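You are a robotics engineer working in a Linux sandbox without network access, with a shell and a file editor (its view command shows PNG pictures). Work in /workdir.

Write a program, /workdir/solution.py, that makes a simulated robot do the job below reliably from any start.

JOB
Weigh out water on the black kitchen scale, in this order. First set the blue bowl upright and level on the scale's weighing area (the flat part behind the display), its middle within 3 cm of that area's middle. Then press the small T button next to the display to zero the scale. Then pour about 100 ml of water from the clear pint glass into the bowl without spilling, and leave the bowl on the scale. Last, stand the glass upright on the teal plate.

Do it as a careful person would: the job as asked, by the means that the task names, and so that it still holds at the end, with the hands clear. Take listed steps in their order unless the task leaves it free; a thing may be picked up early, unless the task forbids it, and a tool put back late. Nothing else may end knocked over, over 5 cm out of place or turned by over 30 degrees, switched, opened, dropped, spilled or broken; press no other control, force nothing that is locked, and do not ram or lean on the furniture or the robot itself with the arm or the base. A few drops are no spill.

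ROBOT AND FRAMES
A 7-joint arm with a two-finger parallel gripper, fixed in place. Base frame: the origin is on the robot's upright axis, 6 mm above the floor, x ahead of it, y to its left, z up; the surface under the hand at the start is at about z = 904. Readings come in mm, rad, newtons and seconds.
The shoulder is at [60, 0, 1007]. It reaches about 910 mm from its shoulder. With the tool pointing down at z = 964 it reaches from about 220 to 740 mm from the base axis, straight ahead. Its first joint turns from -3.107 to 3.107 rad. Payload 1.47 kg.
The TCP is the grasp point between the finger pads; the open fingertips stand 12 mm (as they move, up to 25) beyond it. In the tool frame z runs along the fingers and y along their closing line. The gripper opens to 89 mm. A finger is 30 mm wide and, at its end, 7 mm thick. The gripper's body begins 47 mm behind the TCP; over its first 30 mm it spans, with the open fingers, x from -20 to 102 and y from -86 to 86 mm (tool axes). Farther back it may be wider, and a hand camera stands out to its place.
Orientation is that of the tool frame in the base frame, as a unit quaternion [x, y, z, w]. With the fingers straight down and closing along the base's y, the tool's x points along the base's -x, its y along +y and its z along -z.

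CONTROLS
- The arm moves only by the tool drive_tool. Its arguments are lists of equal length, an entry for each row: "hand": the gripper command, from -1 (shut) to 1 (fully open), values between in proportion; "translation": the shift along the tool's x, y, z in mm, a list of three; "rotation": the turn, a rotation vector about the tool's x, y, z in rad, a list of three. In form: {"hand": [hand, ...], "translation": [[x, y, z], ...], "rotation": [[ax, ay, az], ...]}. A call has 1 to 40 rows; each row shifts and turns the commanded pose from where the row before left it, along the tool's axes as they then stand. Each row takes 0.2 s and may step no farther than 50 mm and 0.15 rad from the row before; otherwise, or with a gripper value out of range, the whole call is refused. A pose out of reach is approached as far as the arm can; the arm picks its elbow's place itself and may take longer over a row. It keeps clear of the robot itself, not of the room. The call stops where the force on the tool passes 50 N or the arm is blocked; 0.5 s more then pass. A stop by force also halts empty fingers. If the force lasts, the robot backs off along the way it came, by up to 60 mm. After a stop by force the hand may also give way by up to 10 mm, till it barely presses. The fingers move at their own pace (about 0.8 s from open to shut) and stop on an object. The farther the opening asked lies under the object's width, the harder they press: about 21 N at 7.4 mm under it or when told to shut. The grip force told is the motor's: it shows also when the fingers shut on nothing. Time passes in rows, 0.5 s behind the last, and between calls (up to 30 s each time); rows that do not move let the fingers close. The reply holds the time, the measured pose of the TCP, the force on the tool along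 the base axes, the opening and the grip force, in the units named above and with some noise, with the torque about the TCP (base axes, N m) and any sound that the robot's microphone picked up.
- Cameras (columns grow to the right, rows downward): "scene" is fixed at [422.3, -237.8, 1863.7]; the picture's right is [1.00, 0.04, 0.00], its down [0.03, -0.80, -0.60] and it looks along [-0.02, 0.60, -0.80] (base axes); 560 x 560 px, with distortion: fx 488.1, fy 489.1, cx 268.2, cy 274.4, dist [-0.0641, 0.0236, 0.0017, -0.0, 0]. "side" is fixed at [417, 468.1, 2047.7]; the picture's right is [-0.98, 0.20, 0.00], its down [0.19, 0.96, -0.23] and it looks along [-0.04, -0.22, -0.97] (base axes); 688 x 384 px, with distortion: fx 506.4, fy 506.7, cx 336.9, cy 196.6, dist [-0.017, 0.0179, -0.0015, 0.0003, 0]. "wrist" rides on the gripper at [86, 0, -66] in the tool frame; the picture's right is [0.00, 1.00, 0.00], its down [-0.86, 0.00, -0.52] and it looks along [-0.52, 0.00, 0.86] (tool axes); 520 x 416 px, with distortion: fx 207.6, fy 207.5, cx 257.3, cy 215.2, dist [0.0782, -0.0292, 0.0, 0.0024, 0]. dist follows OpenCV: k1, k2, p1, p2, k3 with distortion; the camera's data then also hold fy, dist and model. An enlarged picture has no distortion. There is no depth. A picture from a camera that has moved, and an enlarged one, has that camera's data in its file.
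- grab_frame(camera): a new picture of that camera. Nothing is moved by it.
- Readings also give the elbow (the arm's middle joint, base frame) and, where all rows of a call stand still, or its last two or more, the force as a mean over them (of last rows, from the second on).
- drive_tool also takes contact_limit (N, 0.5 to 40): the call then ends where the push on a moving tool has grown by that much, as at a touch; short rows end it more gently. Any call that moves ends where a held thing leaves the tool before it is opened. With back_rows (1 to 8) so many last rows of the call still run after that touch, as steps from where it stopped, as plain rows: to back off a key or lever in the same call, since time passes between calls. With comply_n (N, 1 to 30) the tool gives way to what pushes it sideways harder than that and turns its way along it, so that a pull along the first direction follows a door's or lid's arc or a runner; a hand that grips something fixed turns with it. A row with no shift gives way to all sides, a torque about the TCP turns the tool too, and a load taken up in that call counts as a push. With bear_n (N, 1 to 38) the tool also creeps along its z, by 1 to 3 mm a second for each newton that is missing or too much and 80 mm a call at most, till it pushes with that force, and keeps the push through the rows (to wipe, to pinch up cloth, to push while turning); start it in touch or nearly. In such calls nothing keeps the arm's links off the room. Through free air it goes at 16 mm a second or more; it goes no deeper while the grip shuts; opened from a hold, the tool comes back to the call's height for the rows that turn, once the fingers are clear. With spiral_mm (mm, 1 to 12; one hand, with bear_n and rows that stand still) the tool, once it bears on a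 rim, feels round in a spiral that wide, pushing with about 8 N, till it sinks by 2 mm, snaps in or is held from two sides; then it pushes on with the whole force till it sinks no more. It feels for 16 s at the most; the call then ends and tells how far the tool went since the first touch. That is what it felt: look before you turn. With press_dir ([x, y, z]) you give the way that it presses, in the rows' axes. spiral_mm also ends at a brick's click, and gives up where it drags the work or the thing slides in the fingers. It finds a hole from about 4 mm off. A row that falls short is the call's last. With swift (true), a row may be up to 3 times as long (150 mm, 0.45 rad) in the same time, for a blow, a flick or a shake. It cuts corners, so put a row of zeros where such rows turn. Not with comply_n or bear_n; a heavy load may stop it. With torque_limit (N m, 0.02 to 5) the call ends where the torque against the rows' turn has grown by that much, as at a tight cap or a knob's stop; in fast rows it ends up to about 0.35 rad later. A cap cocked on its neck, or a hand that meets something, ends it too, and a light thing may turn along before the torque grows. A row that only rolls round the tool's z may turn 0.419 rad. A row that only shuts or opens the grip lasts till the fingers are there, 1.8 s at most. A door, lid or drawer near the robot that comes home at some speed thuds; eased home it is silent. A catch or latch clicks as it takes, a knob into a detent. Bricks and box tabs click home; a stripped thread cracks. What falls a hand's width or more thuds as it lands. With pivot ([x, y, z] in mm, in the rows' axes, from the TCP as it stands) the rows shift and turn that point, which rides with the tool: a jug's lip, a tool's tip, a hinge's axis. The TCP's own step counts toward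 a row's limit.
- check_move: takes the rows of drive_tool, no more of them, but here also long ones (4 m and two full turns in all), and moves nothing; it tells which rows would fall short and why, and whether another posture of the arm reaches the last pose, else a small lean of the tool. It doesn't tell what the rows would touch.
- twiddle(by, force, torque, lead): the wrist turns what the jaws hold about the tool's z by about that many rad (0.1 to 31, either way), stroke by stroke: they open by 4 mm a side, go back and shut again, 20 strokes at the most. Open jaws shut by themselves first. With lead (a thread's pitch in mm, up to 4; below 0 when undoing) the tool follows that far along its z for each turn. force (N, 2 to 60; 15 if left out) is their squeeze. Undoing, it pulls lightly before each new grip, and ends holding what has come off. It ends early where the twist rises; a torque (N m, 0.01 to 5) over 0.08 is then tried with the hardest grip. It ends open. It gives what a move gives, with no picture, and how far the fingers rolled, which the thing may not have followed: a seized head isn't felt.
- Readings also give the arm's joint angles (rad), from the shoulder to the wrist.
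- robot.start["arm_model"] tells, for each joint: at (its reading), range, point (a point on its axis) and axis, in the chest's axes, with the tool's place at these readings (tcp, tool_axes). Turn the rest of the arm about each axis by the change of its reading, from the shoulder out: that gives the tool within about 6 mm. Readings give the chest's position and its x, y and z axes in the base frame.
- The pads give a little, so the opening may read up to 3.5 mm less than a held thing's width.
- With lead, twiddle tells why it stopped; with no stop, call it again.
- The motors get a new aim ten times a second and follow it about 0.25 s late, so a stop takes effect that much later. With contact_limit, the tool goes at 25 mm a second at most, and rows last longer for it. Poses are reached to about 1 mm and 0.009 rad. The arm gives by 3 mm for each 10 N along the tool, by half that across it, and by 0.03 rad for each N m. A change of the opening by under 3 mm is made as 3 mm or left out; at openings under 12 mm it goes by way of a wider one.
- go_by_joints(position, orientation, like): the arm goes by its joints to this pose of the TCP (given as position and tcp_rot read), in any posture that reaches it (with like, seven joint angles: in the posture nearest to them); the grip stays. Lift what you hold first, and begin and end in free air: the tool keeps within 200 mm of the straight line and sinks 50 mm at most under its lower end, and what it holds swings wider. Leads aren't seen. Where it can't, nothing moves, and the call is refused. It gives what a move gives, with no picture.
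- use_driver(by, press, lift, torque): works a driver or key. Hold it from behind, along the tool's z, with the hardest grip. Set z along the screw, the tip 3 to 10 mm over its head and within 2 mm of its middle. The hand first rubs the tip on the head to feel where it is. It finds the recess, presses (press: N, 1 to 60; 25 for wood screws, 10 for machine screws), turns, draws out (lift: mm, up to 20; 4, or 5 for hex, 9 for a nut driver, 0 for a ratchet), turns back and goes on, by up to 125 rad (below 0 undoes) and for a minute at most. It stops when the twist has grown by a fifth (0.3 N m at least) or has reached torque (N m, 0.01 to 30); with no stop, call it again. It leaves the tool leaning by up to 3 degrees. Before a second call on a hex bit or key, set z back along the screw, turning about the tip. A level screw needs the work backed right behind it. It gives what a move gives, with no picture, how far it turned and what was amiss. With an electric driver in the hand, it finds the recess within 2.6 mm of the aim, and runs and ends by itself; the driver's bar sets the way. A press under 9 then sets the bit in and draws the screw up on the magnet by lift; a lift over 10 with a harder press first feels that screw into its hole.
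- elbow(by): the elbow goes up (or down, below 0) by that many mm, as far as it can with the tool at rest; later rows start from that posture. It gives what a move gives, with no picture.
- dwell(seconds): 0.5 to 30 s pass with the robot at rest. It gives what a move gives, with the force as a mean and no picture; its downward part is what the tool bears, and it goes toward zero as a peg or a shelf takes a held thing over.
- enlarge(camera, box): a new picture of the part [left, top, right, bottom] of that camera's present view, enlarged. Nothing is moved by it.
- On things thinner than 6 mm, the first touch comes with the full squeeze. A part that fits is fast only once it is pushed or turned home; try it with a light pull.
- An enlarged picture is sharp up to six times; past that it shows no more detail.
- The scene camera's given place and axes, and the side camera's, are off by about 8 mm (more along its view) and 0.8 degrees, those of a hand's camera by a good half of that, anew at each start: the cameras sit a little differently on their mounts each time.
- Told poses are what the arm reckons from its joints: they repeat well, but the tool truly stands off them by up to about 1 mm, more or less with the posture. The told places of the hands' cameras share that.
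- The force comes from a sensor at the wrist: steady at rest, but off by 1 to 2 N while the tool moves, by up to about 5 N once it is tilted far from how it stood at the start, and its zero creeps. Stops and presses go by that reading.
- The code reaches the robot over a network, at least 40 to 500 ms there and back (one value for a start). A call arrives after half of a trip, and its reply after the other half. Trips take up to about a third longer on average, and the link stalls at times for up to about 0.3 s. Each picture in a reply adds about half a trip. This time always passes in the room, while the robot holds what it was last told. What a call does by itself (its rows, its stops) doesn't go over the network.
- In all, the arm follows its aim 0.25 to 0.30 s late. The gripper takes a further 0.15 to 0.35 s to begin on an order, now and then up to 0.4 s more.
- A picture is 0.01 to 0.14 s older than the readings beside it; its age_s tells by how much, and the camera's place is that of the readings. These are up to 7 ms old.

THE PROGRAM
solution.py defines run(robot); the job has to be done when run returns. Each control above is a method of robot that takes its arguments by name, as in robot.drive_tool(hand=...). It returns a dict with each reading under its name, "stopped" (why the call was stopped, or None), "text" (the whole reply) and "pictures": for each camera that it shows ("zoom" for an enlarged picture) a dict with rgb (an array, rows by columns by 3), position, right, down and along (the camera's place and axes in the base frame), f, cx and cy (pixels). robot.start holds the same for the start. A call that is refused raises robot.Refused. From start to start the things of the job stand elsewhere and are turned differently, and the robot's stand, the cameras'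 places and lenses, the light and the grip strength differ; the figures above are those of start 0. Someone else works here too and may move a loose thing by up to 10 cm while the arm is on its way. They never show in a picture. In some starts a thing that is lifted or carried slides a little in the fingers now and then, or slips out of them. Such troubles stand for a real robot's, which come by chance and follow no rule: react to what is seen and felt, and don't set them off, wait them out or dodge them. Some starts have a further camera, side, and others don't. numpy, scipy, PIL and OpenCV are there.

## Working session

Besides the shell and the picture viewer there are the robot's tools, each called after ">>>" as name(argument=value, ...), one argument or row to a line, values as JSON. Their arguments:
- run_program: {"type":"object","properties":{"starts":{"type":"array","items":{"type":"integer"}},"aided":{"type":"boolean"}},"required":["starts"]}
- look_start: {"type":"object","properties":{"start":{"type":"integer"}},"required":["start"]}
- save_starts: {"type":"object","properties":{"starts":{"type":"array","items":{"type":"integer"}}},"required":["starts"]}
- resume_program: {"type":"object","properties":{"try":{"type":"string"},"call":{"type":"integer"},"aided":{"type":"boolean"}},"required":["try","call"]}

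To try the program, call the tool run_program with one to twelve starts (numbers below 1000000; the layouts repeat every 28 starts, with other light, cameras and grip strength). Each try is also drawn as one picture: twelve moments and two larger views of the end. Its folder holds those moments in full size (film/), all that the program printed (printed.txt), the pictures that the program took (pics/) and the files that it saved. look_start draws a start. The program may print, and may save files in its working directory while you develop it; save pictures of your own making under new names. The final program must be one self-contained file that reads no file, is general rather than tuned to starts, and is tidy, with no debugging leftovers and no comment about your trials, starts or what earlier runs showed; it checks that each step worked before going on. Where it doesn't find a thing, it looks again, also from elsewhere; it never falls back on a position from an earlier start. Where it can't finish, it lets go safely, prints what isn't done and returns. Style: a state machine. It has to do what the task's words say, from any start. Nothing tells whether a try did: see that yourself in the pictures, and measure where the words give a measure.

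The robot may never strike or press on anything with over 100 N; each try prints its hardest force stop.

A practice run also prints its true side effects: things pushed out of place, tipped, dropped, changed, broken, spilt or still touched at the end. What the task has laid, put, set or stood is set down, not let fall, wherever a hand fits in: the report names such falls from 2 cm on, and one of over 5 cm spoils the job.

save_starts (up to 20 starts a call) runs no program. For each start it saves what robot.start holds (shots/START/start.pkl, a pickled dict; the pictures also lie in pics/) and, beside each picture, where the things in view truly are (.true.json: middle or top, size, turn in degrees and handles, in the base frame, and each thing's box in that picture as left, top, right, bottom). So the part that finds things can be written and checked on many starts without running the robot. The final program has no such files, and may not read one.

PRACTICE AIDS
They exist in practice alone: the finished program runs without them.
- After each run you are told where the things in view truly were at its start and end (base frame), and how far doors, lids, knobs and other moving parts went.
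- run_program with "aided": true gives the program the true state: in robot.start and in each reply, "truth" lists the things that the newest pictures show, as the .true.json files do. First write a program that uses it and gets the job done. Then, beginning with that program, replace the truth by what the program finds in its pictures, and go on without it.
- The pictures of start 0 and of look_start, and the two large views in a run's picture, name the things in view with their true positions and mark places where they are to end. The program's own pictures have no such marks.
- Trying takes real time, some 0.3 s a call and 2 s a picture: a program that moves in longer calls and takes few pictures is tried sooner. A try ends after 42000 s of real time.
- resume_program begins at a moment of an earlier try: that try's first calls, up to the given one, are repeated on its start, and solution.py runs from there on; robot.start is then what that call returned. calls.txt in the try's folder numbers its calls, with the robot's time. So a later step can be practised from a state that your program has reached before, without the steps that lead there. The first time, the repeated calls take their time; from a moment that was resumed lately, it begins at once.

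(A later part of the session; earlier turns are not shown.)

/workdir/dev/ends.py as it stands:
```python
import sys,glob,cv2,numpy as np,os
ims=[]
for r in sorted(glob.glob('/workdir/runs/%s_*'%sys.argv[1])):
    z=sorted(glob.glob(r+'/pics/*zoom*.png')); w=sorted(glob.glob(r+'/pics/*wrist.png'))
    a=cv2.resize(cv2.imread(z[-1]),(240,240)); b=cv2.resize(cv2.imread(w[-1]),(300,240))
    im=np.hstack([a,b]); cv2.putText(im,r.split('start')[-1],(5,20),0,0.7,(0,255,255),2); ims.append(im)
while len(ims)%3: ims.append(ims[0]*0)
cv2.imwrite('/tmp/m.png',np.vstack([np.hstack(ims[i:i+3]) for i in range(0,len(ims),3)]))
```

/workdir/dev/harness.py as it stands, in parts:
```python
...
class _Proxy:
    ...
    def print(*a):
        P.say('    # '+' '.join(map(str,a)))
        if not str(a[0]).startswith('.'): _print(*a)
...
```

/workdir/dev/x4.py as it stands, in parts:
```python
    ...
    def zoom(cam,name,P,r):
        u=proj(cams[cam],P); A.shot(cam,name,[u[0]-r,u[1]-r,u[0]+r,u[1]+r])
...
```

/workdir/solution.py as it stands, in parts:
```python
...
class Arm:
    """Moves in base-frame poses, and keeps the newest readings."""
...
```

View /tmp/m.png

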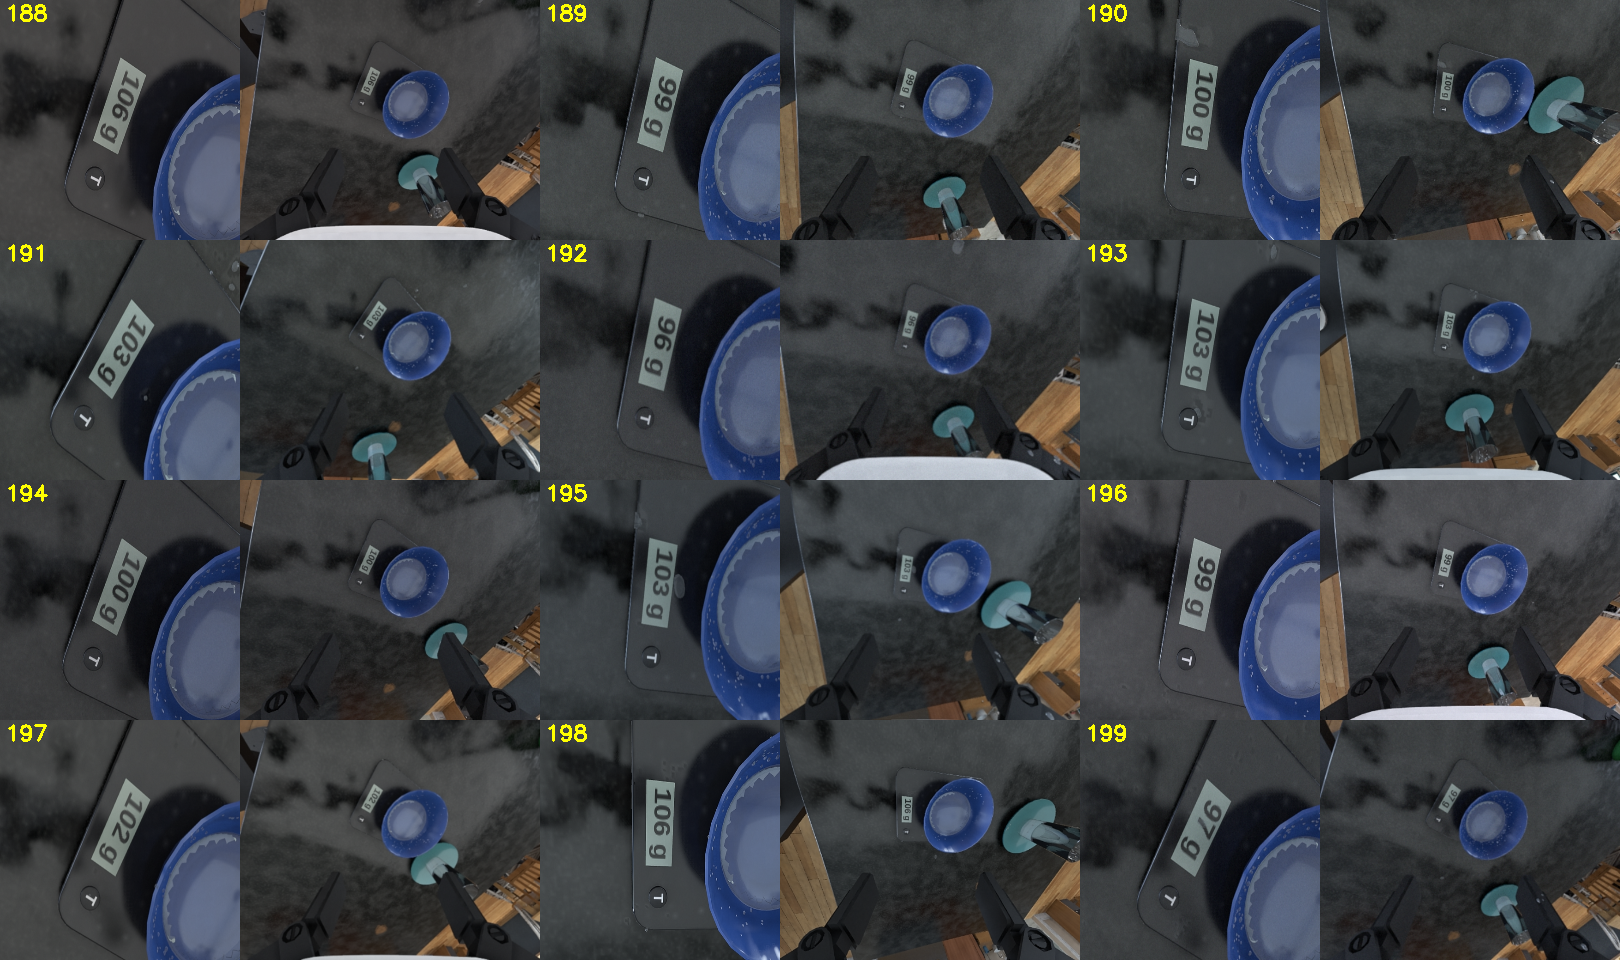

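View /workdir/runs/033_start198/film.png

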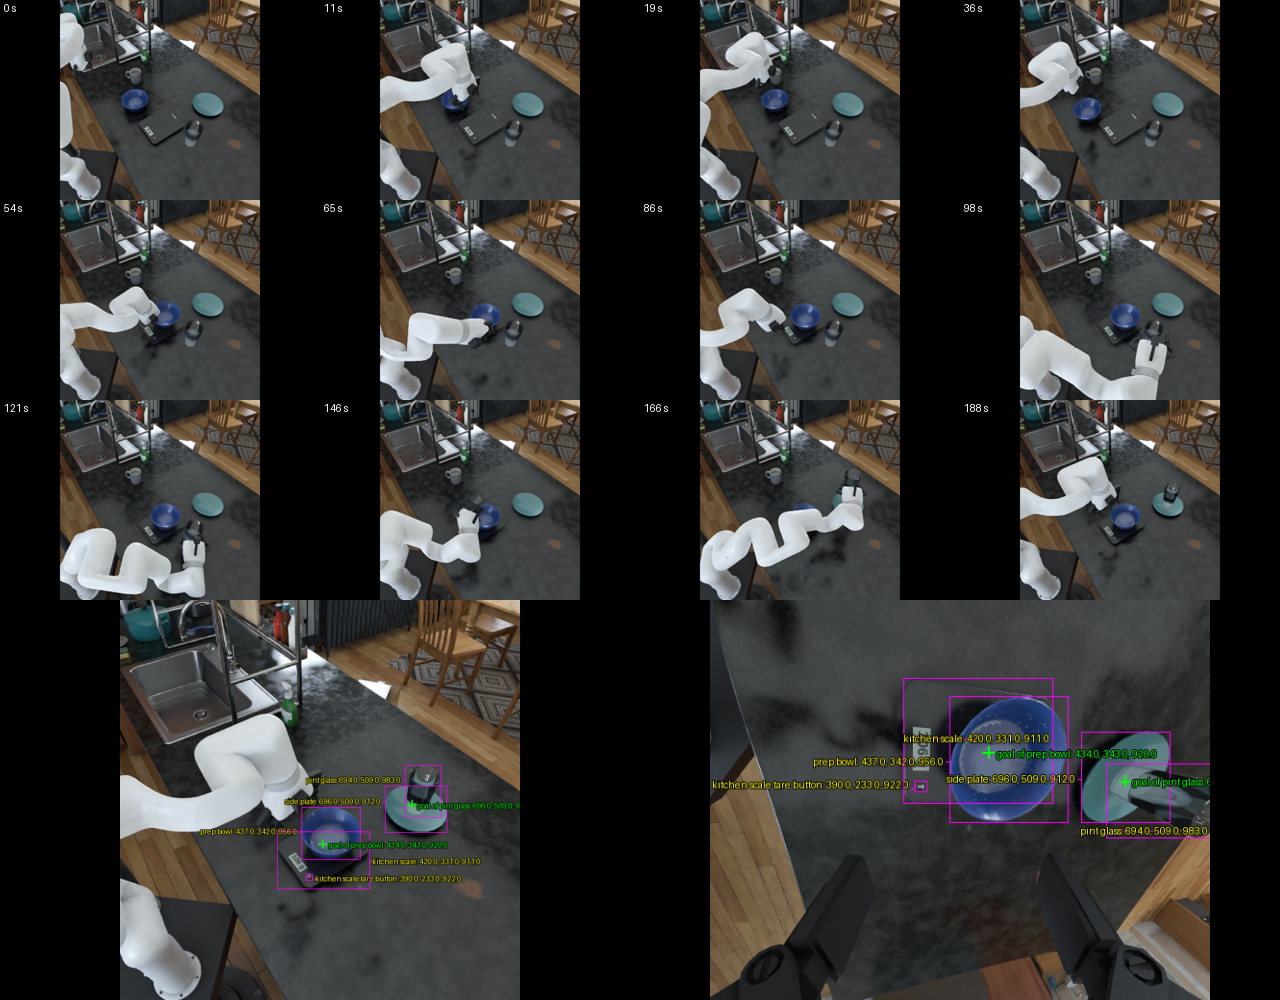

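>>> run_program(
  starts=[200,201,202,203,204,205,206,207,209,210,211,212],
)

```text
start 200: the program ran to its end; ended at 191 s after 130 calls; force stops 0; side effects: none; picture: runs/034_start200/film.png
truly, at the start (base frame, mm): prep bowl middle [481.0, 492.0, 939.0], turned -171.0 degrees; kitchen scale pan top [568.0, 304.0, 921.0], turned -84.0 degrees; kitchen scale tare button middle [470.0, 239.0, 922.0], slid to -0.0 (shut 0.0, open 2.0); pint glass middle [577.0, -5.0, 977.0], turned 2.0 degrees; side plate middle [899.0, 80.0, 913.0], turned -112.0 degrees
truly, at the end (base frame, mm): prep bowl middle [570.0, 304.0, 957.0], turned 170.0 degrees; kitchen scale pan top [568.0, 304.0, 921.0], turned -84.0 degrees; kitchen scale tare button middle [470.0, 239.0, 922.0], slid to -0.0 (shut 0.0, open 2.0); pint glass middle [899.0, 81.0, 983.0], turned -9.0 degrees; side plate middle [899.0, 80.0, 913.0], turned -112.0 degrees; kitchen scale middle [550.0, 303.0, 912.0], turned -84.0 degrees
truly, parts that move: kitchen scale tare button slides from 0 (shut) to 2 (open) mm: -0 at the start, -0 to 1.1 on the way, -0 at the end; soap dispenser pump slides from 0 (shut) to 13 (open) mm: -0 at the start, -0 to -0 on the way, -0 at the end
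The scale shows 98 g.
The scale shows 98 g.

start 201: the program ran to its end; ended at 253 s after 167 calls; force stops 0; side effects: none; picture: runs/034_start201/film.png
truly, at the start (base frame, mm): prep bowl middle [530.0, 408.0, 941.0], turned -94.0 degrees; kitchen scale pan top [570.0, 170.0, 924.0], turned -90.0 degrees; kitchen scale tare button middle [467.0, 114.0, 925.0], slid to -0.0 (shut 0.0, open 2.0); pint glass middle [628.0, -200.0, 980.0], turned 179.0 degrees; side plate middle [851.0, -137.0, 916.0], turned -115.0 degrees; kitchen scale middle [552.0, 170.0, 915.0], turned -90.0 degrees; mug middle [608.0, 594.0, 950.0], turned 130.0 degrees
truly, at the end (base frame, mm): prep bowl middle [571.0, 174.0, 959.0], turned -111.0 degrees; kitchen scale pan top [570.0, 170.0, 924.0], turned -90.0 degrees; kitchen scale tare button middle [467.0, 114.0, 925.0], slid to -0.0 (shut 0.0, open 2.0); pint glass middle [850.0, -138.0, 986.0], turned -168.0 degrees; side plate middle [851.0, -137.0, 916.0], turned -115.0 degrees; kitchen scale middle [552.0, 170.0, 915.0], turned -90.0 degrees
truly, parts that move: kitchen scale tare button slides from 0 (shut) to 2 (open) mm: -0 at the start, -0 to 1.3 on the way, -0 at the end; soap dispenser pump slides from 0 (shut) to 13 (open) mm: -0 at the start, -0 to -0 on the way, -0 at the end
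Trouble: the hand met something beside the glass.
The scale shows 100 g.
The scale shows 100 g.

start 202: the program ran to its end; ended at 181 s after 130 calls; force stops 0; side effects: none; picture: runs/034_start202/film.png
truly, at the start (base frame, mm): prep bowl middle [544.0, 359.0, 940.0], turned -66.0 degrees; kitchen scale pan top [658.0, 120.0, 923.0], turned -92.0 degrees; kitchen scale tare button middle [552.0, 69.0, 924.0], slid to -0.0 (shut 0.0, open 2.0); pint glass middle [510.0, -33.0, 979.0], turned 25.0 degrees; side plate middle [890.0, -152.0, 915.0], turned 52.0 degrees
truly, at the end (base frame, mm): prep bowl middle [660.0, 123.0, 958.0], turned -88.0 degrees; kitchen scale pan top [658.0, 120.0, 923.0], turned -92.0 degrees; kitchen scale tare button middle [552.0, 69.0, 924.0], slid to -0.0 (shut 0.0, open 2.0); pint glass middle [887.0, -152.0, 985.0], turned 12.0 degrees; side plate middle [890.0, -152.0, 915.0], turned 52.0 degrees; kitchen scale middle [640.0, 121.0, 914.0], turned -92.0 degrees
truly, parts that move: kitchen scale tare button slides from 0 (shut) to 2 (open) mm: -0 at the start, -0 to 1.4 on the way, -0 at the end; soap dispenser pump slides from 0 (shut) to 13 (open) mm: -0 at the start, -0 to -0 on the way, -0 at the end
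The scale shows 97 g.
The scale shows 97 g.

start 203: the program ran to its end; ended at 180 s after 130 calls; force stops 0; side effects: none; picture: runs/034_start203/film.png
truly, at the start (base frame, mm): prep bowl middle [570.0, -454.0, 952.0], turned -162.0 degrees; kitchen scale pan top [359.0, -486.0, 934.0], turned 178.0 degrees; kitchen scale tare button middle [307.0, -381.0, 935.0], slid to -0.0 (shut 0.0, open 2.0); pint glass middle [161.0, -440.0, 990.0], turned 12.0 degrees; side plate middle [50.0, -775.0, 926.0], turned -115.0 degrees; kitchen scale middle [360.0, -468.0, 925.0], turned 178.0 degrees
truly, at the end (base frame, mm): prep bowl middle [355.0, -490.0, 970.0], turned 176.0 degrees; kitchen scale pan top [359.0, -486.0, 934.0], turned 178.0 degrees; kitchen scale tare button middle [307.0, -381.0, 935.0], slid to -0.0 (shut 0.0, open 2.0); pint glass middle [51.0, -773.0, 996.0], turned -34.0 degrees; side plate middle [50.0, -775.0, 926.0], turned -115.0 degrees; kitchen scale middle [360.0, -468.0, 925.0], turned 178.0 degrees
truly, parts that move: kitchen scale tare button slides from 0 (shut) to 2 (open) mm: -0 at the start, -0 to 1.1 on the way, -0 at the end; soap dispenser pump slides from 0 (shut) to 13 (open) mm: -0 at the start, -0 to -0 on the way, -0 at the end
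The scale shows 101 g.
The scale shows 101 g.

start 204: the program ran to its end; ended at 191 s after 149 calls; force stops 0; side effects: none; picture: runs/034_start204/film.png
truly, at the start (base frame, mm): prep bowl middle [213.0, 548.0, 946.0], turned -129.0 degrees; kitchen scale pan top [404.0, 387.0, 928.0], turned -49.0 degrees; kitchen scale tare button middle [361.0, 277.0, 929.0], slid to -0.0 (shut 0.0, open 2.0); pint glass middle [555.0, 79.0, 984.0], turned 61.0 degrees; side plate middle [724.0, 347.0, 920.0], turned 144.0 degrees; kitchen scale middle [390.0, 375.0, 919.0], turned -49.0 degrees
truly, at the end (base frame, mm): prep bowl middle [404.0, 388.0, 964.0], turned -150.0 degrees; kitchen scale pan top [404.0, 387.0, 928.0], turned -49.0 degrees; kitchen scale tare button middle [361.0, 277.0, 929.0], slid to -0.0 (shut 0.0, open 2.0); pint glass middle [723.0, 346.0, 990.0], turned 48.0 degrees; side plate middle [724.0, 347.0, 920.0], turned 144.0 degrees; kitchen scale middle [390.0, 375.0, 919.0], turned -49.0 degrees
truly, parts that move: kitchen scale tare button slides from 0 (shut) to 2 (open) mm: -0 at the start, -0 to 1.1 on the way, -0 at the end
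Trouble: the bowl has been moved.
The scale shows 99 g.
The scale shows 99 g.

start 205: the program ran to its end; ended at 172 s after 130 calls; force stops 0; side effects: none; picture: runs/034_start205/film.png
truly, at the start (base frame, mm): prep bowl middle [246.0, 585.0, 943.0], turned -88.0 degrees; kitchen scale pan top [427.0, 447.0, 926.0], turned -48.0 degrees; kitchen scale tare button middle [386.0, 337.0, 927.0], slid to -0.0 (shut 0.0, open 2.0); pint glass middle [741.0, 135.0, 982.0], turned -143.0 degrees; side plate middle [693.0, 379.0, 917.0], turned 101.0 degrees; kitchen scale middle [413.0, 435.0, 917.0], turned -48.0 degrees
truly, at the end (base frame, mm): prep bowl middle [428.0, 448.0, 961.0], turned -111.0 degrees; kitchen scale pan top [427.0, 447.0, 926.0], turned -48.0 degrees; kitchen scale tare button middle [386.0, 337.0, 927.0], slid to -0.0 (shut 0.0, open 2.0); pint glass middle [692.0, 379.0, 988.0], turned -127.0 degrees; side plate middle [693.0, 379.0, 917.0], turned 101.0 degrees; kitchen scale middle [413.0, 435.0, 917.0], turned -48.0 degrees
truly, parts that move: kitchen scale tare button slides from 0 (shut) to 2 (open) mm: -0 at the start, -0 to 1.5 on the way, -0 at the end
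The scale shows 100 g.
The scale shows 100 g.

start 206: the program ran to its end; ended at 181 s after 130 calls; force stops 0; side effects: none; picture: runs/034_start206/film.png
truly, at the start (base frame, mm): prep bowl middle [54.0, 582.0, 946.0], turned -72.0 degrees; kitchen scale pan top [266.0, 475.0, 928.0], turned -43.0 degrees; kitchen scale tare button middle [235.0, 361.0, 929.0], slid to -0.0 (shut 0.0, open 2.0); pint glass middle [575.0, 298.0, 984.0], turned 106.0 degrees; side plate middle [491.0, 601.0, 920.0], turned 106.0 degrees; kitchen scale middle [254.0, 461.0, 919.0], turned -43.0 degrees
truly, at the end (base frame, mm): prep bowl middle [266.0, 476.0, 964.0], turned -96.0 degrees; kitchen scale pan top [266.0, 475.0, 928.0], turned -43.0 degrees; kitchen scale tare button middle [235.0, 361.0, 929.0], slid to -0.0 (shut 0.0, open 2.0); pint glass middle [490.0, 597.0, 990.0], turned 105.0 degrees; side plate middle [491.0, 601.0, 920.0], turned 106.0 degrees; kitchen scale middle [254.0, 461.0, 919.0], turned -43.0 degrees
truly, parts that move: kitchen scale tare button slides from 0 (shut) to 2 (open) mm: -0 at the start, -0 to 1 on the way, -0 at the end
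The scale shows 101 g.
The scale shows 101 g.

start 207: the program ran to its end; ended at 167 s after 130 calls; force stops 0; side effects: none; picture: runs/034_start207/film.png
truly, at the start (base frame, mm): prep bowl middle [149.0, 693.0, 940.0], turned -30.0 degrees; kitchen scale pan top [337.0, 550.0, 922.0], turned -50.0 degrees; kitchen scale tare button middle [293.0, 441.0, 923.0], slid to -0.0 (shut 0.0, open 2.0); pint glass middle [420.0, 284.0, 978.0], turned -33.0 degrees; side plate middle [668.0, 345.0, 914.0], turned -30.0 degrees
truly, at the end (base frame, mm): prep bowl middle [339.0, 551.0, 958.0], turned -51.0 degrees; kitchen scale pan top [337.0, 550.0, 922.0], turned -50.0 degrees; kitchen scale tare button middle [293.0, 441.0, 923.0], slid to -0.0 (shut 0.0, open 2.0); pint glass middle [667.0, 344.0, 984.0], turned -52.0 degrees; side plate middle [668.0, 345.0, 914.0], turned -30.0 degrees; kitchen scale middle [323.0, 539.0, 913.0], turned -50.0 degrees
truly, parts that move: kitchen scale tare button slides from 0 (shut) to 2 (open) mm: -0 at the start, -0 to 0.7 on the way, -0 at the end; soap dispenser pump slides from 0 (shut) to 13 (open) mm: -0 at the start, -0 to -0 on the way, -0 at the end
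The scale shows 102 g.
The scale shows 102 g.

start 209: the program ran to its end; ended at 200 s after 130 calls; force stops 0; side effects: none; picture: runs/034_start209/film.png
truly, at the start (base frame, mm): prep bowl middle [799.0, -375.0, 949.0], turned 150.0 degrees; kitchen scale pan top [576.0, -424.0, 931.0], turned -179.0 degrees; kitchen scale tare button middle [519.0, -321.0, 932.0], slid to -0.0 (shut 0.0, open 2.0); pint glass middle [217.0, -588.0, 988.0], turned -91.0 degrees; side plate middle [434.0, -766.0, 923.0], turned -176.0 degrees
truly, at the end (base frame, mm): prep bowl middle [576.0, -426.0, 967.0], turned 135.0 degrees; kitchen scale pan top [576.0, -424.0, 931.0], turned -179.0 degrees; kitchen scale tare button middle [519.0, -321.0, 932.0], slid to -0.0 (shut 0.0, open 2.0); pint glass middle [433.0, -765.0, 994.0], turned -115.0 degrees; side plate middle [434.0, -766.0, 923.0], turned -176.0 degrees; kitchen scale middle [576.0, -406.0, 922.0], turned -179.0 degrees
truly, parts that move: kitchen scale tare button slides from 0 (shut) to 2 (open) mm: -0 at the start, -0 to 1.5 on the way, -0 at the end
The scale shows 98 g.
The scale shows 98 g.

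start 210: the program ran to its end; ended at 249 s after 167 calls; force stops 0; side effects: none; picture: runs/034_start210/film.png
truly, at the start (base frame, mm): prep bowl middle [514.0, 267.0, 939.0], turned -83.0 degrees; kitchen scale pan top [603.0, 77.0, 921.0], turned -88.0 degrees; kitchen scale tare button middle [501.0, 18.0, 922.0], slid to -0.0 (shut 0.0, open 2.0); pint glass middle [517.0, -196.0, 977.0], turned -44.0 degrees; side plate middle [871.0, 112.0, 913.0], turned 60.0 degrees
truly, at the end (base frame, mm): prep bowl middle [604.0, 77.0, 957.0], turned -106.0 degrees; kitchen scale pan top [603.0, 77.0, 921.0], turned -88.0 degrees; kitchen scale tare button middle [501.0, 18.0, 922.0], slid to -0.0 (shut 0.0, open 2.0); pint glass middle [871.0, 109.0, 983.0], turned -50.0 degrees; side plate middle [871.0, 112.0, 913.0], turned 60.0 degrees; kitchen scale middle [585.0, 77.0, 912.0], turned -88.0 degrees
truly, parts that move: kitchen scale tare button slides from 0 (shut) to 2 (open) mm: -0 at the start, -0 to 1 on the way, -0 at the end
The scale shows 105 g.
The scale shows 105 g.

start 211: the program ran to its end; ended at 182 s after 130 calls; force stops 0; side effects: none; picture: runs/034_start211/film.png
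truly, at the start (base frame, mm): prep bowl middle [697.0, 216.0, 938.0], turned -81.0 degrees; kitchen scale pan top [595.0, 6.0, 920.0], turned -129.0 degrees; kitchen scale tare button middle [480.0, 29.0, 921.0], slid to -0.0 (shut 0.0, open 2.0); pint glass middle [388.0, -170.0, 977.0], turned 70.0 degrees; side plate middle [664.0, -428.0, 912.0], turned -86.0 degrees; kitchen scale middle [581.0, 18.0, 911.0], turned -129.0 degrees
truly, at the end (base frame, mm): prep bowl middle [595.0, 7.0, 956.0], turned -98.0 degrees; kitchen scale pan top [595.0, 6.0, 920.0], turned -129.0 degrees; kitchen scale tare button middle [480.0, 29.0, 921.0], slid to -0.0 (shut 0.0, open 2.0); pint glass middle [663.0, -427.0, 983.0], turned 25.0 degrees; side plate middle [664.0, -428.0, 912.0], turned -86.0 degrees; kitchen scale middle [581.0, 18.0, 911.0], turned -129.0 degrees
truly, parts that move: kitchen scale tare button slides from 0 (shut) to 2 (open) mm: -0 at the start, -0 to 1.5 on the way, -0 at the end
The scale shows 99 g.
The scale shows 99 g.

start 212: the program ran to its end; ended at 214 s after 149 calls; force stops 0; side effects: none; picture: runs/034_start212/film.png
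truly, at the start (base frame, mm): prep bowl middle [131.0, 636.0, 944.0], turned -68.0 degrees; kitchen scale pan top [344.0, 517.0, 926.0], turned -46.0 degrees; kitchen scale tare button middle [308.0, 405.0, 927.0], slid to -0.0 (shut 0.0, open 2.0); pint glass middle [536.0, 167.0, 982.0], turned 55.0 degrees; side plate middle [693.0, 504.0, 918.0], turned 121.0 degrees; kitchen scale middle [331.0, 504.0, 917.0], turned -46.0 degrees
truly, at the end (base frame, mm): prep bowl middle [349.0, 518.0, 962.0], turned -89.0 degrees; kitchen scale pan top [344.0, 517.0, 926.0], turned -46.0 degrees; kitchen scale tare button middle [308.0, 405.0, 927.0], slid to -0.0 (shut 0.0, open 2.0); pint glass middle [693.0, 503.0, 988.0], turned 61.0 degrees; side plate middle [693.0, 504.0, 918.0], turned 121.0 degrees; kitchen scale middle [331.0, 504.0, 917.0], turned -46.0 degrees
truly, parts that move: kitchen scale tare button slides from 0 (shut) to 2 (open) mm: -0 at the start, -0 to 0.8 on the way, -0 at the end; soap dispenser pump slides from 0 (shut) to 13 (open) mm: -0 at the start, -0 to -0 on the way, -0 at the end
Trouble: the bowl has been moved.
The scale shows 102 g.
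The scale shows 102 g.
```

```bash
cd /workdir && python3 dev/ends.py 034; ls runs/034_start201; cut -c1-200 runs/034_start201/calls.txt | sed -n 72,110p; ls runs/034_start201/pics | tr '\n' ' '
```

```text
calls.txt
film
film.png
pics
printed.txt
solution.py
72 101.9 s drive_tool
73 102.1 s grab_frame
74 104.4 s drive_tool
75 104.6 s grab_frame
76 105.0 s enlarge
77 105.6 s grab_frame
78 108.0 s drive_tool
79 108.3 s grab_frame
80 110.9 s drive_tool
81 111.2 s grab_frame
82 115.2 s drive_tool
83 116.8 s drive_tool
84 119.2 s drive_tool
85 121.0 s drive_tool
86 122.8 s drive_tool
87 124.7 s drive_tool
88 126.5 s drive_tool
89 128.2 s drive_tool
90 130.8 s drive_tool
91 133.0 s drive_tool
92 136.2 s go_by_joints
93 136.4 s grab_frame
94 138.9 s go_by_joints
95 139.2 s grab_frame
96 139.5 s grab_frame
97 139.9 s enlarge
98 140.3 s grab_frame
99 140.6 s enlarge
100 141.0 s grab_frame
101 143.7 s go_by_joints
102 143.9 s grab_frame
103 147.2 s go_by_joints
104 147.4 s grab_frame
105 151.0 s go_by_joints
106 152.4 s drive_tool
107 152.6 s grab_frame
108 154.8 s drive_tool
109 155.1 s grab_frame
110 157.1 s drive_tool
000_scene.json 000_scene.png 000_side.json 000_side.png 000_wrist.json 000_wrist.png 001_scene.json 001_scene.png 002_side.json 002_side.png 003_wrist.json 003_wrist.png 005_wrist.json 005_wrist.png 008_wrist.json 008_wrist.png 009_zoom.json 009_zoom.png 010_zoom.json 010_zoom.png 011_zoom.json 011_zoom.png 013_wrist.json 013_wrist.png 014_zoom.json 014_zoom.png 015_zoom.json 015_zoom.png 018_wrist.json 018_wrist.png 019_zoom.json 019_zoom.png 021_wrist.json 021_wrist.png 022_zoom.json 022_zoom.png 023_scene.json 023_scene.png 024_side.json 024_side.png 025_wrist.json 025_wrist.png 028_wrist.json 028_wrist.png 030_wrist.json 030_wrist.png 033_wrist.json 033_wrist.png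 035_wrist.json 035_wrist.png 042_wrist.json 042_wrist.png 050_wrist.json 050_wrist.png 052_wrist.json 052_wrist.png 053_wrist.json 053_wrist.png 054_zoom.json 054_zoom.png 055_wrist.json 055_wrist.png 056_zoom.json 056_zoom.png 057_wrist.json 057_wrist.png 069_wrist.json 069_wrist.png 070_wrist.json 070_wrist.png 071_zoom.json 071_zoom.png 072_wrist.json 072_wrist.png 073_zoom.json 073_zoom.png 076_wrist.json 076_wrist.png 078_wrist.json 078_wrist.png 082_wrist.json 082_wrist.png 084_wrist.json 084_wrist.png 087_wrist.json 087_wrist.png 089_wrist.json 089_wrist.png 090_zoom.json 090_zoom.png 091_wrist.json 091_wrist.png 094_wrist.json 094_wrist.png 096_wrist.json 096_wrist.png 112_wrist.json 112_wrist.png 114_wrist.json 114_wrist.png 115_wrist.json 115_wrist.png 116_zoom.json 116_zoom.png 117_wrist.json 117_wrist.png 118_zoom.json 118_zoom.png 119_wrist.json 119_wrist.png 122_wrist.json 122_wrist.png 124_wrist.json 124_wrist.png 128_wrist.json 128_wrist.png 130_wrist.json 130_wrist.png 132_wrist.json 132_wrist.png 134_wrist.json 134_wrist.png 137_wrist.json 137_wrist.png 139_wrist.json 139_wrist.png 156_side.json 156_side.png 157_wrist.json 157_wrist.png 159_side.json 159_side.png 160_wrist.json 160_wrist.png 165_wrist.json 165_wrist.png 168_wrist.json 168_wrist.png 169_zoom.json 169_zoom.png 170_wrist.json 170_wrist.png 171_zoom.json 171_zoom.png 172_wrist.json 172_wrist.png 174_wrist.json 174_wrist.png 176_side.json 176_side.png 177_wrist.json 177_wrist.png 180_side.json 180_side.png 181_wrist.json 181_wrist.png 185_wrist.json 185_wrist.png 189_wrist.json 189_wrist.png 191_wrist.json 191_wrist.png 192_wrist.json 192_wrist.png 193_zoom.json 193_zoom.png 194_wrist.json 194_wrist.png 195_zoom.json 195_zoom.png 196_wrist.json 196_wrist.png 
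```

View /workdir/runs/034_start201/film.png

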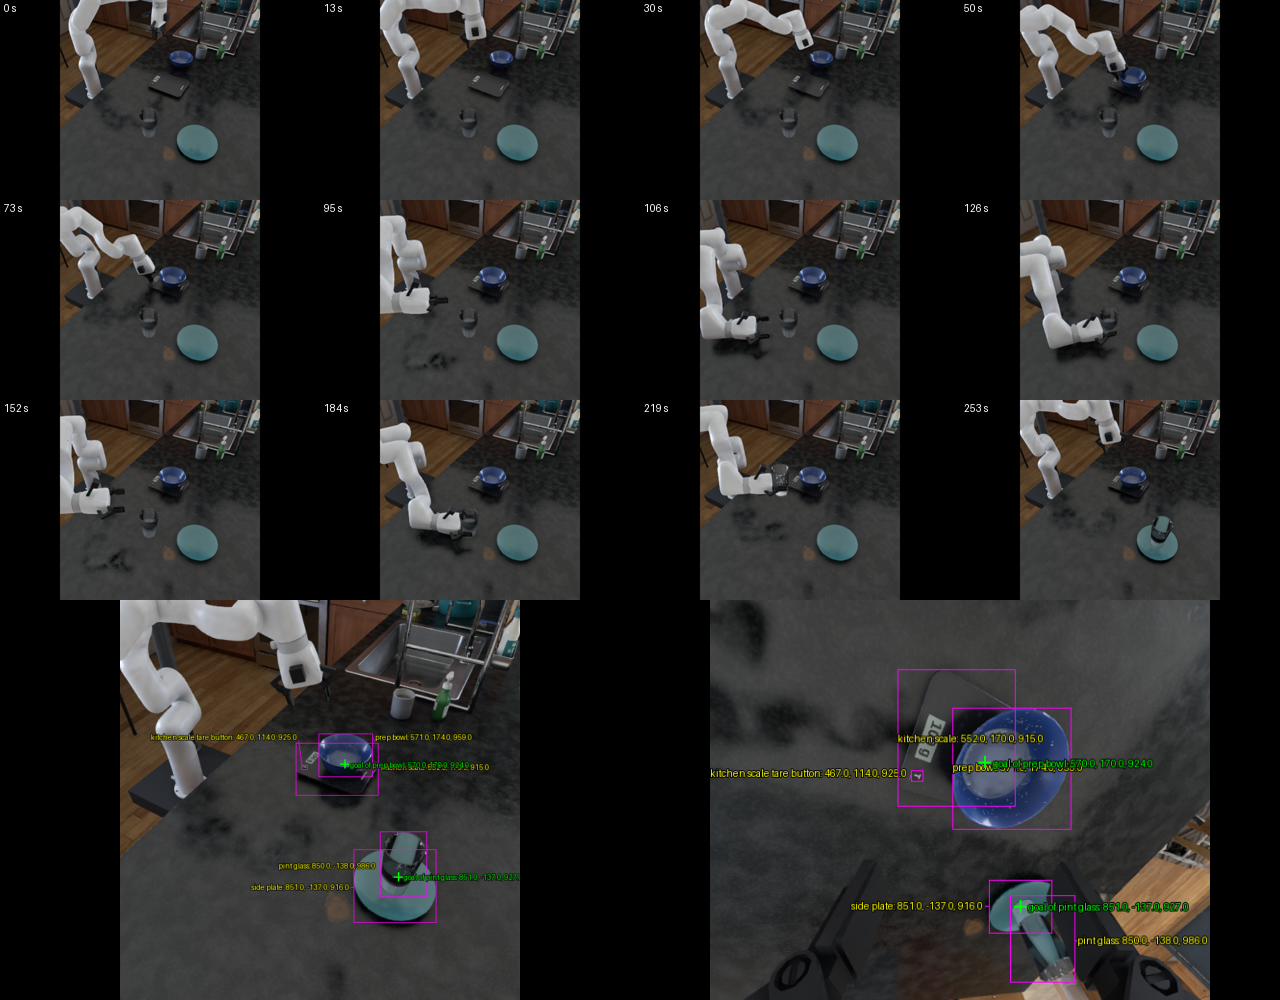

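View /workdir/runs/034_start210/film.png

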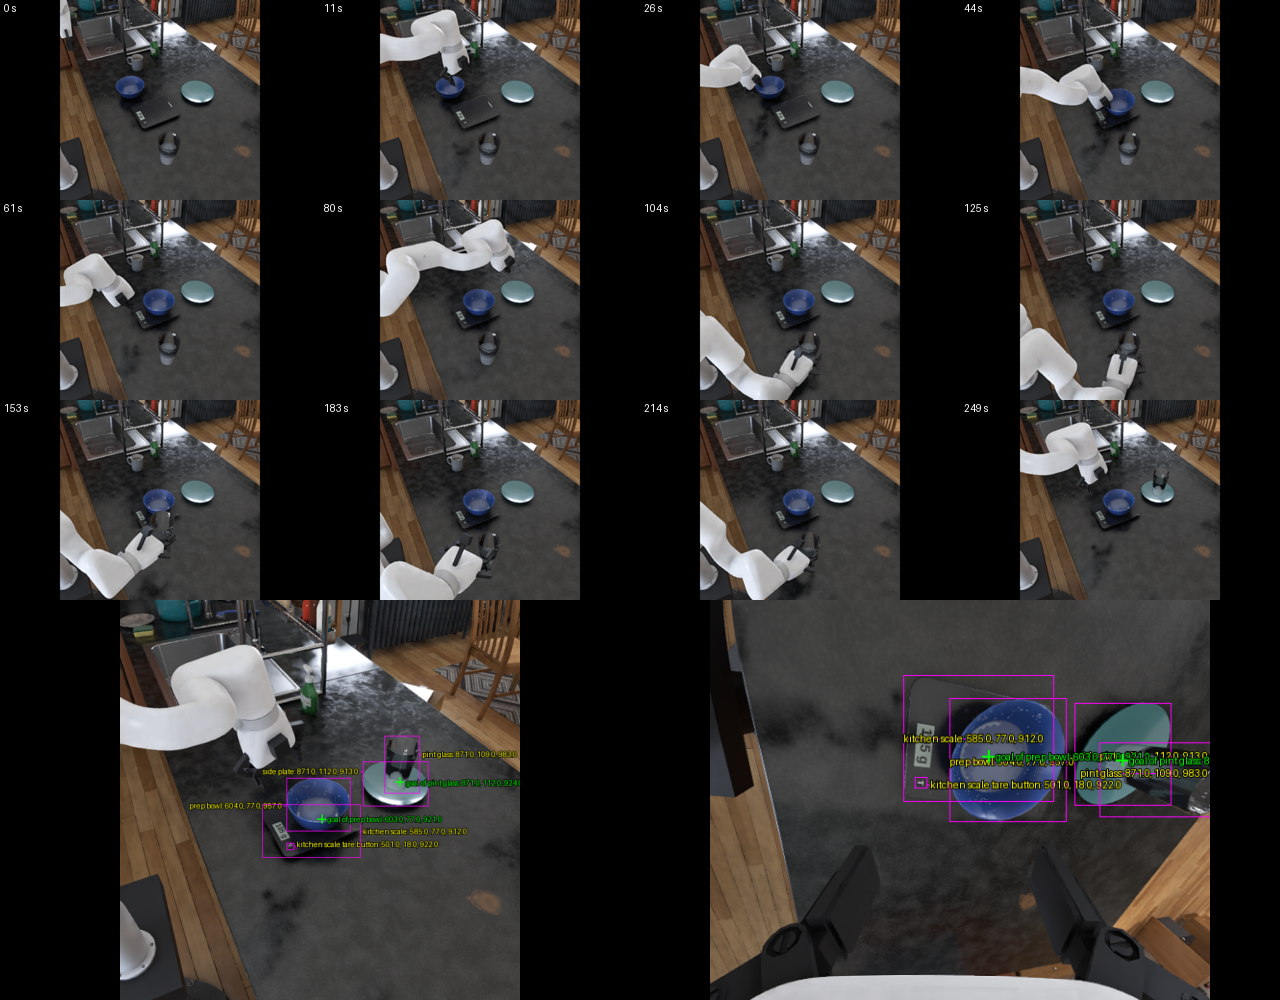

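```bash
cd /workdir && cp solution.py dev/final_v5.py && python3 - <<'E'
s=open('dev/final_v5.py').read()
s+='''

def run(robot):
    st = robot.start
    print(st["text"][:1500])
    print("stopped", st["stopped"])
    arm = Arm.__new__(Arm)
    def glass(r):
        return [t for t in r.get("truth", []) if "glass" in str(t)][:1]
    r = robot.grab_frame(camera="scene"); print(glass(r))
    r = robot.dwell(seconds=1.0); print(r["wrist_force"], r["position"], r["joint angles"])
    for sign in (1, -1, -1, 1):
        for k in range(2):
            r = robot.drive_tool(hand=[1]*2, translation=[[0,0,0]]*2, rotation=[[sign*0.04,0,0]]*2, contact_limit=3)
            print(sign, r["stopped"], r["wrist_force"], r["position"], r["joint angles"])
    r = robot.grab_frame(camera="scene"); print(glass(r))
'''
open('solution.py','w').write(s)
E
```

```text
(no output)
```

>>> resume_program(
  try="034_start201",
  call=89,
  aided=true,
)

```text
start 201: the program ran to its end; ended at 140 s after 11 calls; force stops 0; side effects: none; picture: runs/035_start201/film.png
truly, at the start (base frame, mm): prep bowl middle [530.0, 408.0, 941.0], turned -94.0 degrees; kitchen scale pan top [570.0, 170.0, 924.0], turned -90.0 degrees; kitchen scale tare button middle [467.0, 114.0, 925.0], slid to -0.0 (shut 0.0, open 2.0); pint glass middle [628.0, -200.0, 980.0], turned 179.0 degrees; side plate middle [851.0, -137.0, 916.0], turned -115.0 degrees; kitchen scale middle [552.0, 170.0, 915.0], turned -90.0 degrees; mug middle [608.0, 594.0, 950.0], turned 130.0 degrees
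truly, at the end (base frame, mm): prep bowl middle [571.0, 174.0, 959.0], turned -111.0 degrees; kitchen scale pan top [570.0, 170.0, 924.0], turned -90.0 degrees; kitchen scale tare button middle [467.0, 114.0, 925.0], slid to -0.0 (shut 0.0, open 2.0); pint glass middle [630.0, -201.0, 980.0], turned -175.0 degrees; side plate middle [851.0, -137.0, 916.0], turned -115.0 degrees; kitchen scale middle [552.0, 170.0, 915.0], turned -90.0 degrees
truly, parts that move: kitchen scale tare button slides from 0 (shut) to 2 (open) mm: -0 at the start, -0 to 1.3 on the way, -0 at the end; soap dispenser pump slides from 0 (shut) to 13 (open) mm: -0 at the start, -0 to -0 on the way, -0 at the end
time_s: 128.2
position: [633.7, -194.3, 978.0]
tcp_rot: [0.667, 0.241, 0.662, -0.241]
wrist_force: [-0.6, 0.7, 0.7]
torque: [-0.08, 0.07, -0.13]
gripper_width: 88.8
grasp_force: 0.1
joint angles: [-0.785, 0.496, 0.068, 1.916, 1.658, 1.44, -2.416]
elbow: [193.8, -129.0, 1239.8]
joints allow a turn about the tool's z of: [5.411, -0.524]
chest position: [-0.0, 0.0, 1007.0]
chest axes: [[1.0, 0.0, 0.0001], [0.0, 1.0, 0.0], [-0.0001, 0.0, 1.0]]
stopped in row 5: the force on the tool changed by as much as was asked; the commanded pose now lies on the row's line, as far along as the tool got
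stopped stopped in row 5: the force on the tool changed by as much as was asked; the commanded pose now lies on the row's line, as far along as the tool got
[{'name': 'pint glass', 'centre': [629.0, -201.0, 980.0], 'size': [86.0, 82.0, 148.0], 'yaw': -176.0, 'tilt': 0, 'foot_top_z': [906.0, 1054.0]}]
[-0.5, 0.5, 0.7] [633.8, -194.7, 978.0] [-0.785, 0.496, 0.068, 1.915, 1.656, 1.442, -2.416]
1 None [-0.1, 0.7, 0.7] [632.8, -194.9, 977.6] [-0.792, 0.546, 0.063, 1.838, 1.585, 1.503, -2.382]
1 None [-0.2, 0.9, 1.1] [633.2, -195.1, 978.2] [-0.798, 0.6, 0.059, 1.749, 1.517, 1.566, -2.347]
-1 None [-0.6, 0.4, 0.6] [633.4, -194.7, 977.1] [-0.792, 0.548, 0.063, 1.838, 1.585, 1.503, -2.384]
-1 None [-0.3, 0.2, 0.8] [633.4, -194.7, 977.3] [-0.787, 0.499, 0.068, 1.915, 1.655, 1.443, -2.417]
-1 None [-0.3, 0.6, 0.8] [633.3, -194.7, 977.5] [-0.778, 0.45, 0.075, 1.986, 1.731, 1.386, -2.454]
-1 None [-0.2, 0.3, 0.7] [633.0, -194.2, 976.8] [-0.77, 0.405, 0.084, 2.058, 1.819, 1.328, -2.494]
1 None [-0.4, 1.0, 0.6] [633.6, -195.0, 978.2] [-0.778, 0.449, 0.073, 1.986, 1.733, 1.386, -2.452]
1 None [-0.2, 0.3, 0.5] [633.3, -194.5, 977.2] [-0.785, 0.499, 0.066, 1.915, 1.655, 1.447, -2.417]
[{'name': 'pint glass', 'centre': [630.0, -201.0, 980.0], 'size': [86.0, 82.0, 148.0], 'yaw': -175.0, 'tilt': 0, 'foot_top_z': [906.0, 1054.0]}]
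```

```bash
cd /workdir && cp dev/final_v5.py solution.py && cmp solution.py runs/034_start201/solution.py && echo restored
```

```text
restored
```

```bash
cd /workdir && python3 - <<'E'
import glob,cv2,numpy as np,os,json
ims=[]
for r in sorted(glob.glob('runs/03[34]_*')):
    z=sorted(glob.glob(r+'/pics/*zoom.png'))
    n=[int(os.path.basename(p)[:3]) for p in z]
    pairs=[i for i in range(len(n)-1) if n[i+1]-n[i]==2 and n[i]>30]
    # the pair of display readings that precedes the first lone close-up of the glass
    lone=[i for i in range(1,len(n)-1) if n[i]>60 and n[i]-n[i-1]>8 and n[i+1]-n[i]>8][0]
    im=cv2.resize(cv2.imread(z[lone-1]),(170,170)); cv2.putText(im,r.split('start')[-1],(5,20),0,0.6,(0,255,255),2); ims.append(im)
cv2.imwrite('/tmp/t.png',np.vstack([np.hstack(ims[i:i+8]) for i in range(0,24,8)]))
E
python3 dev/ends.py 034
```

```text
(no output)
```

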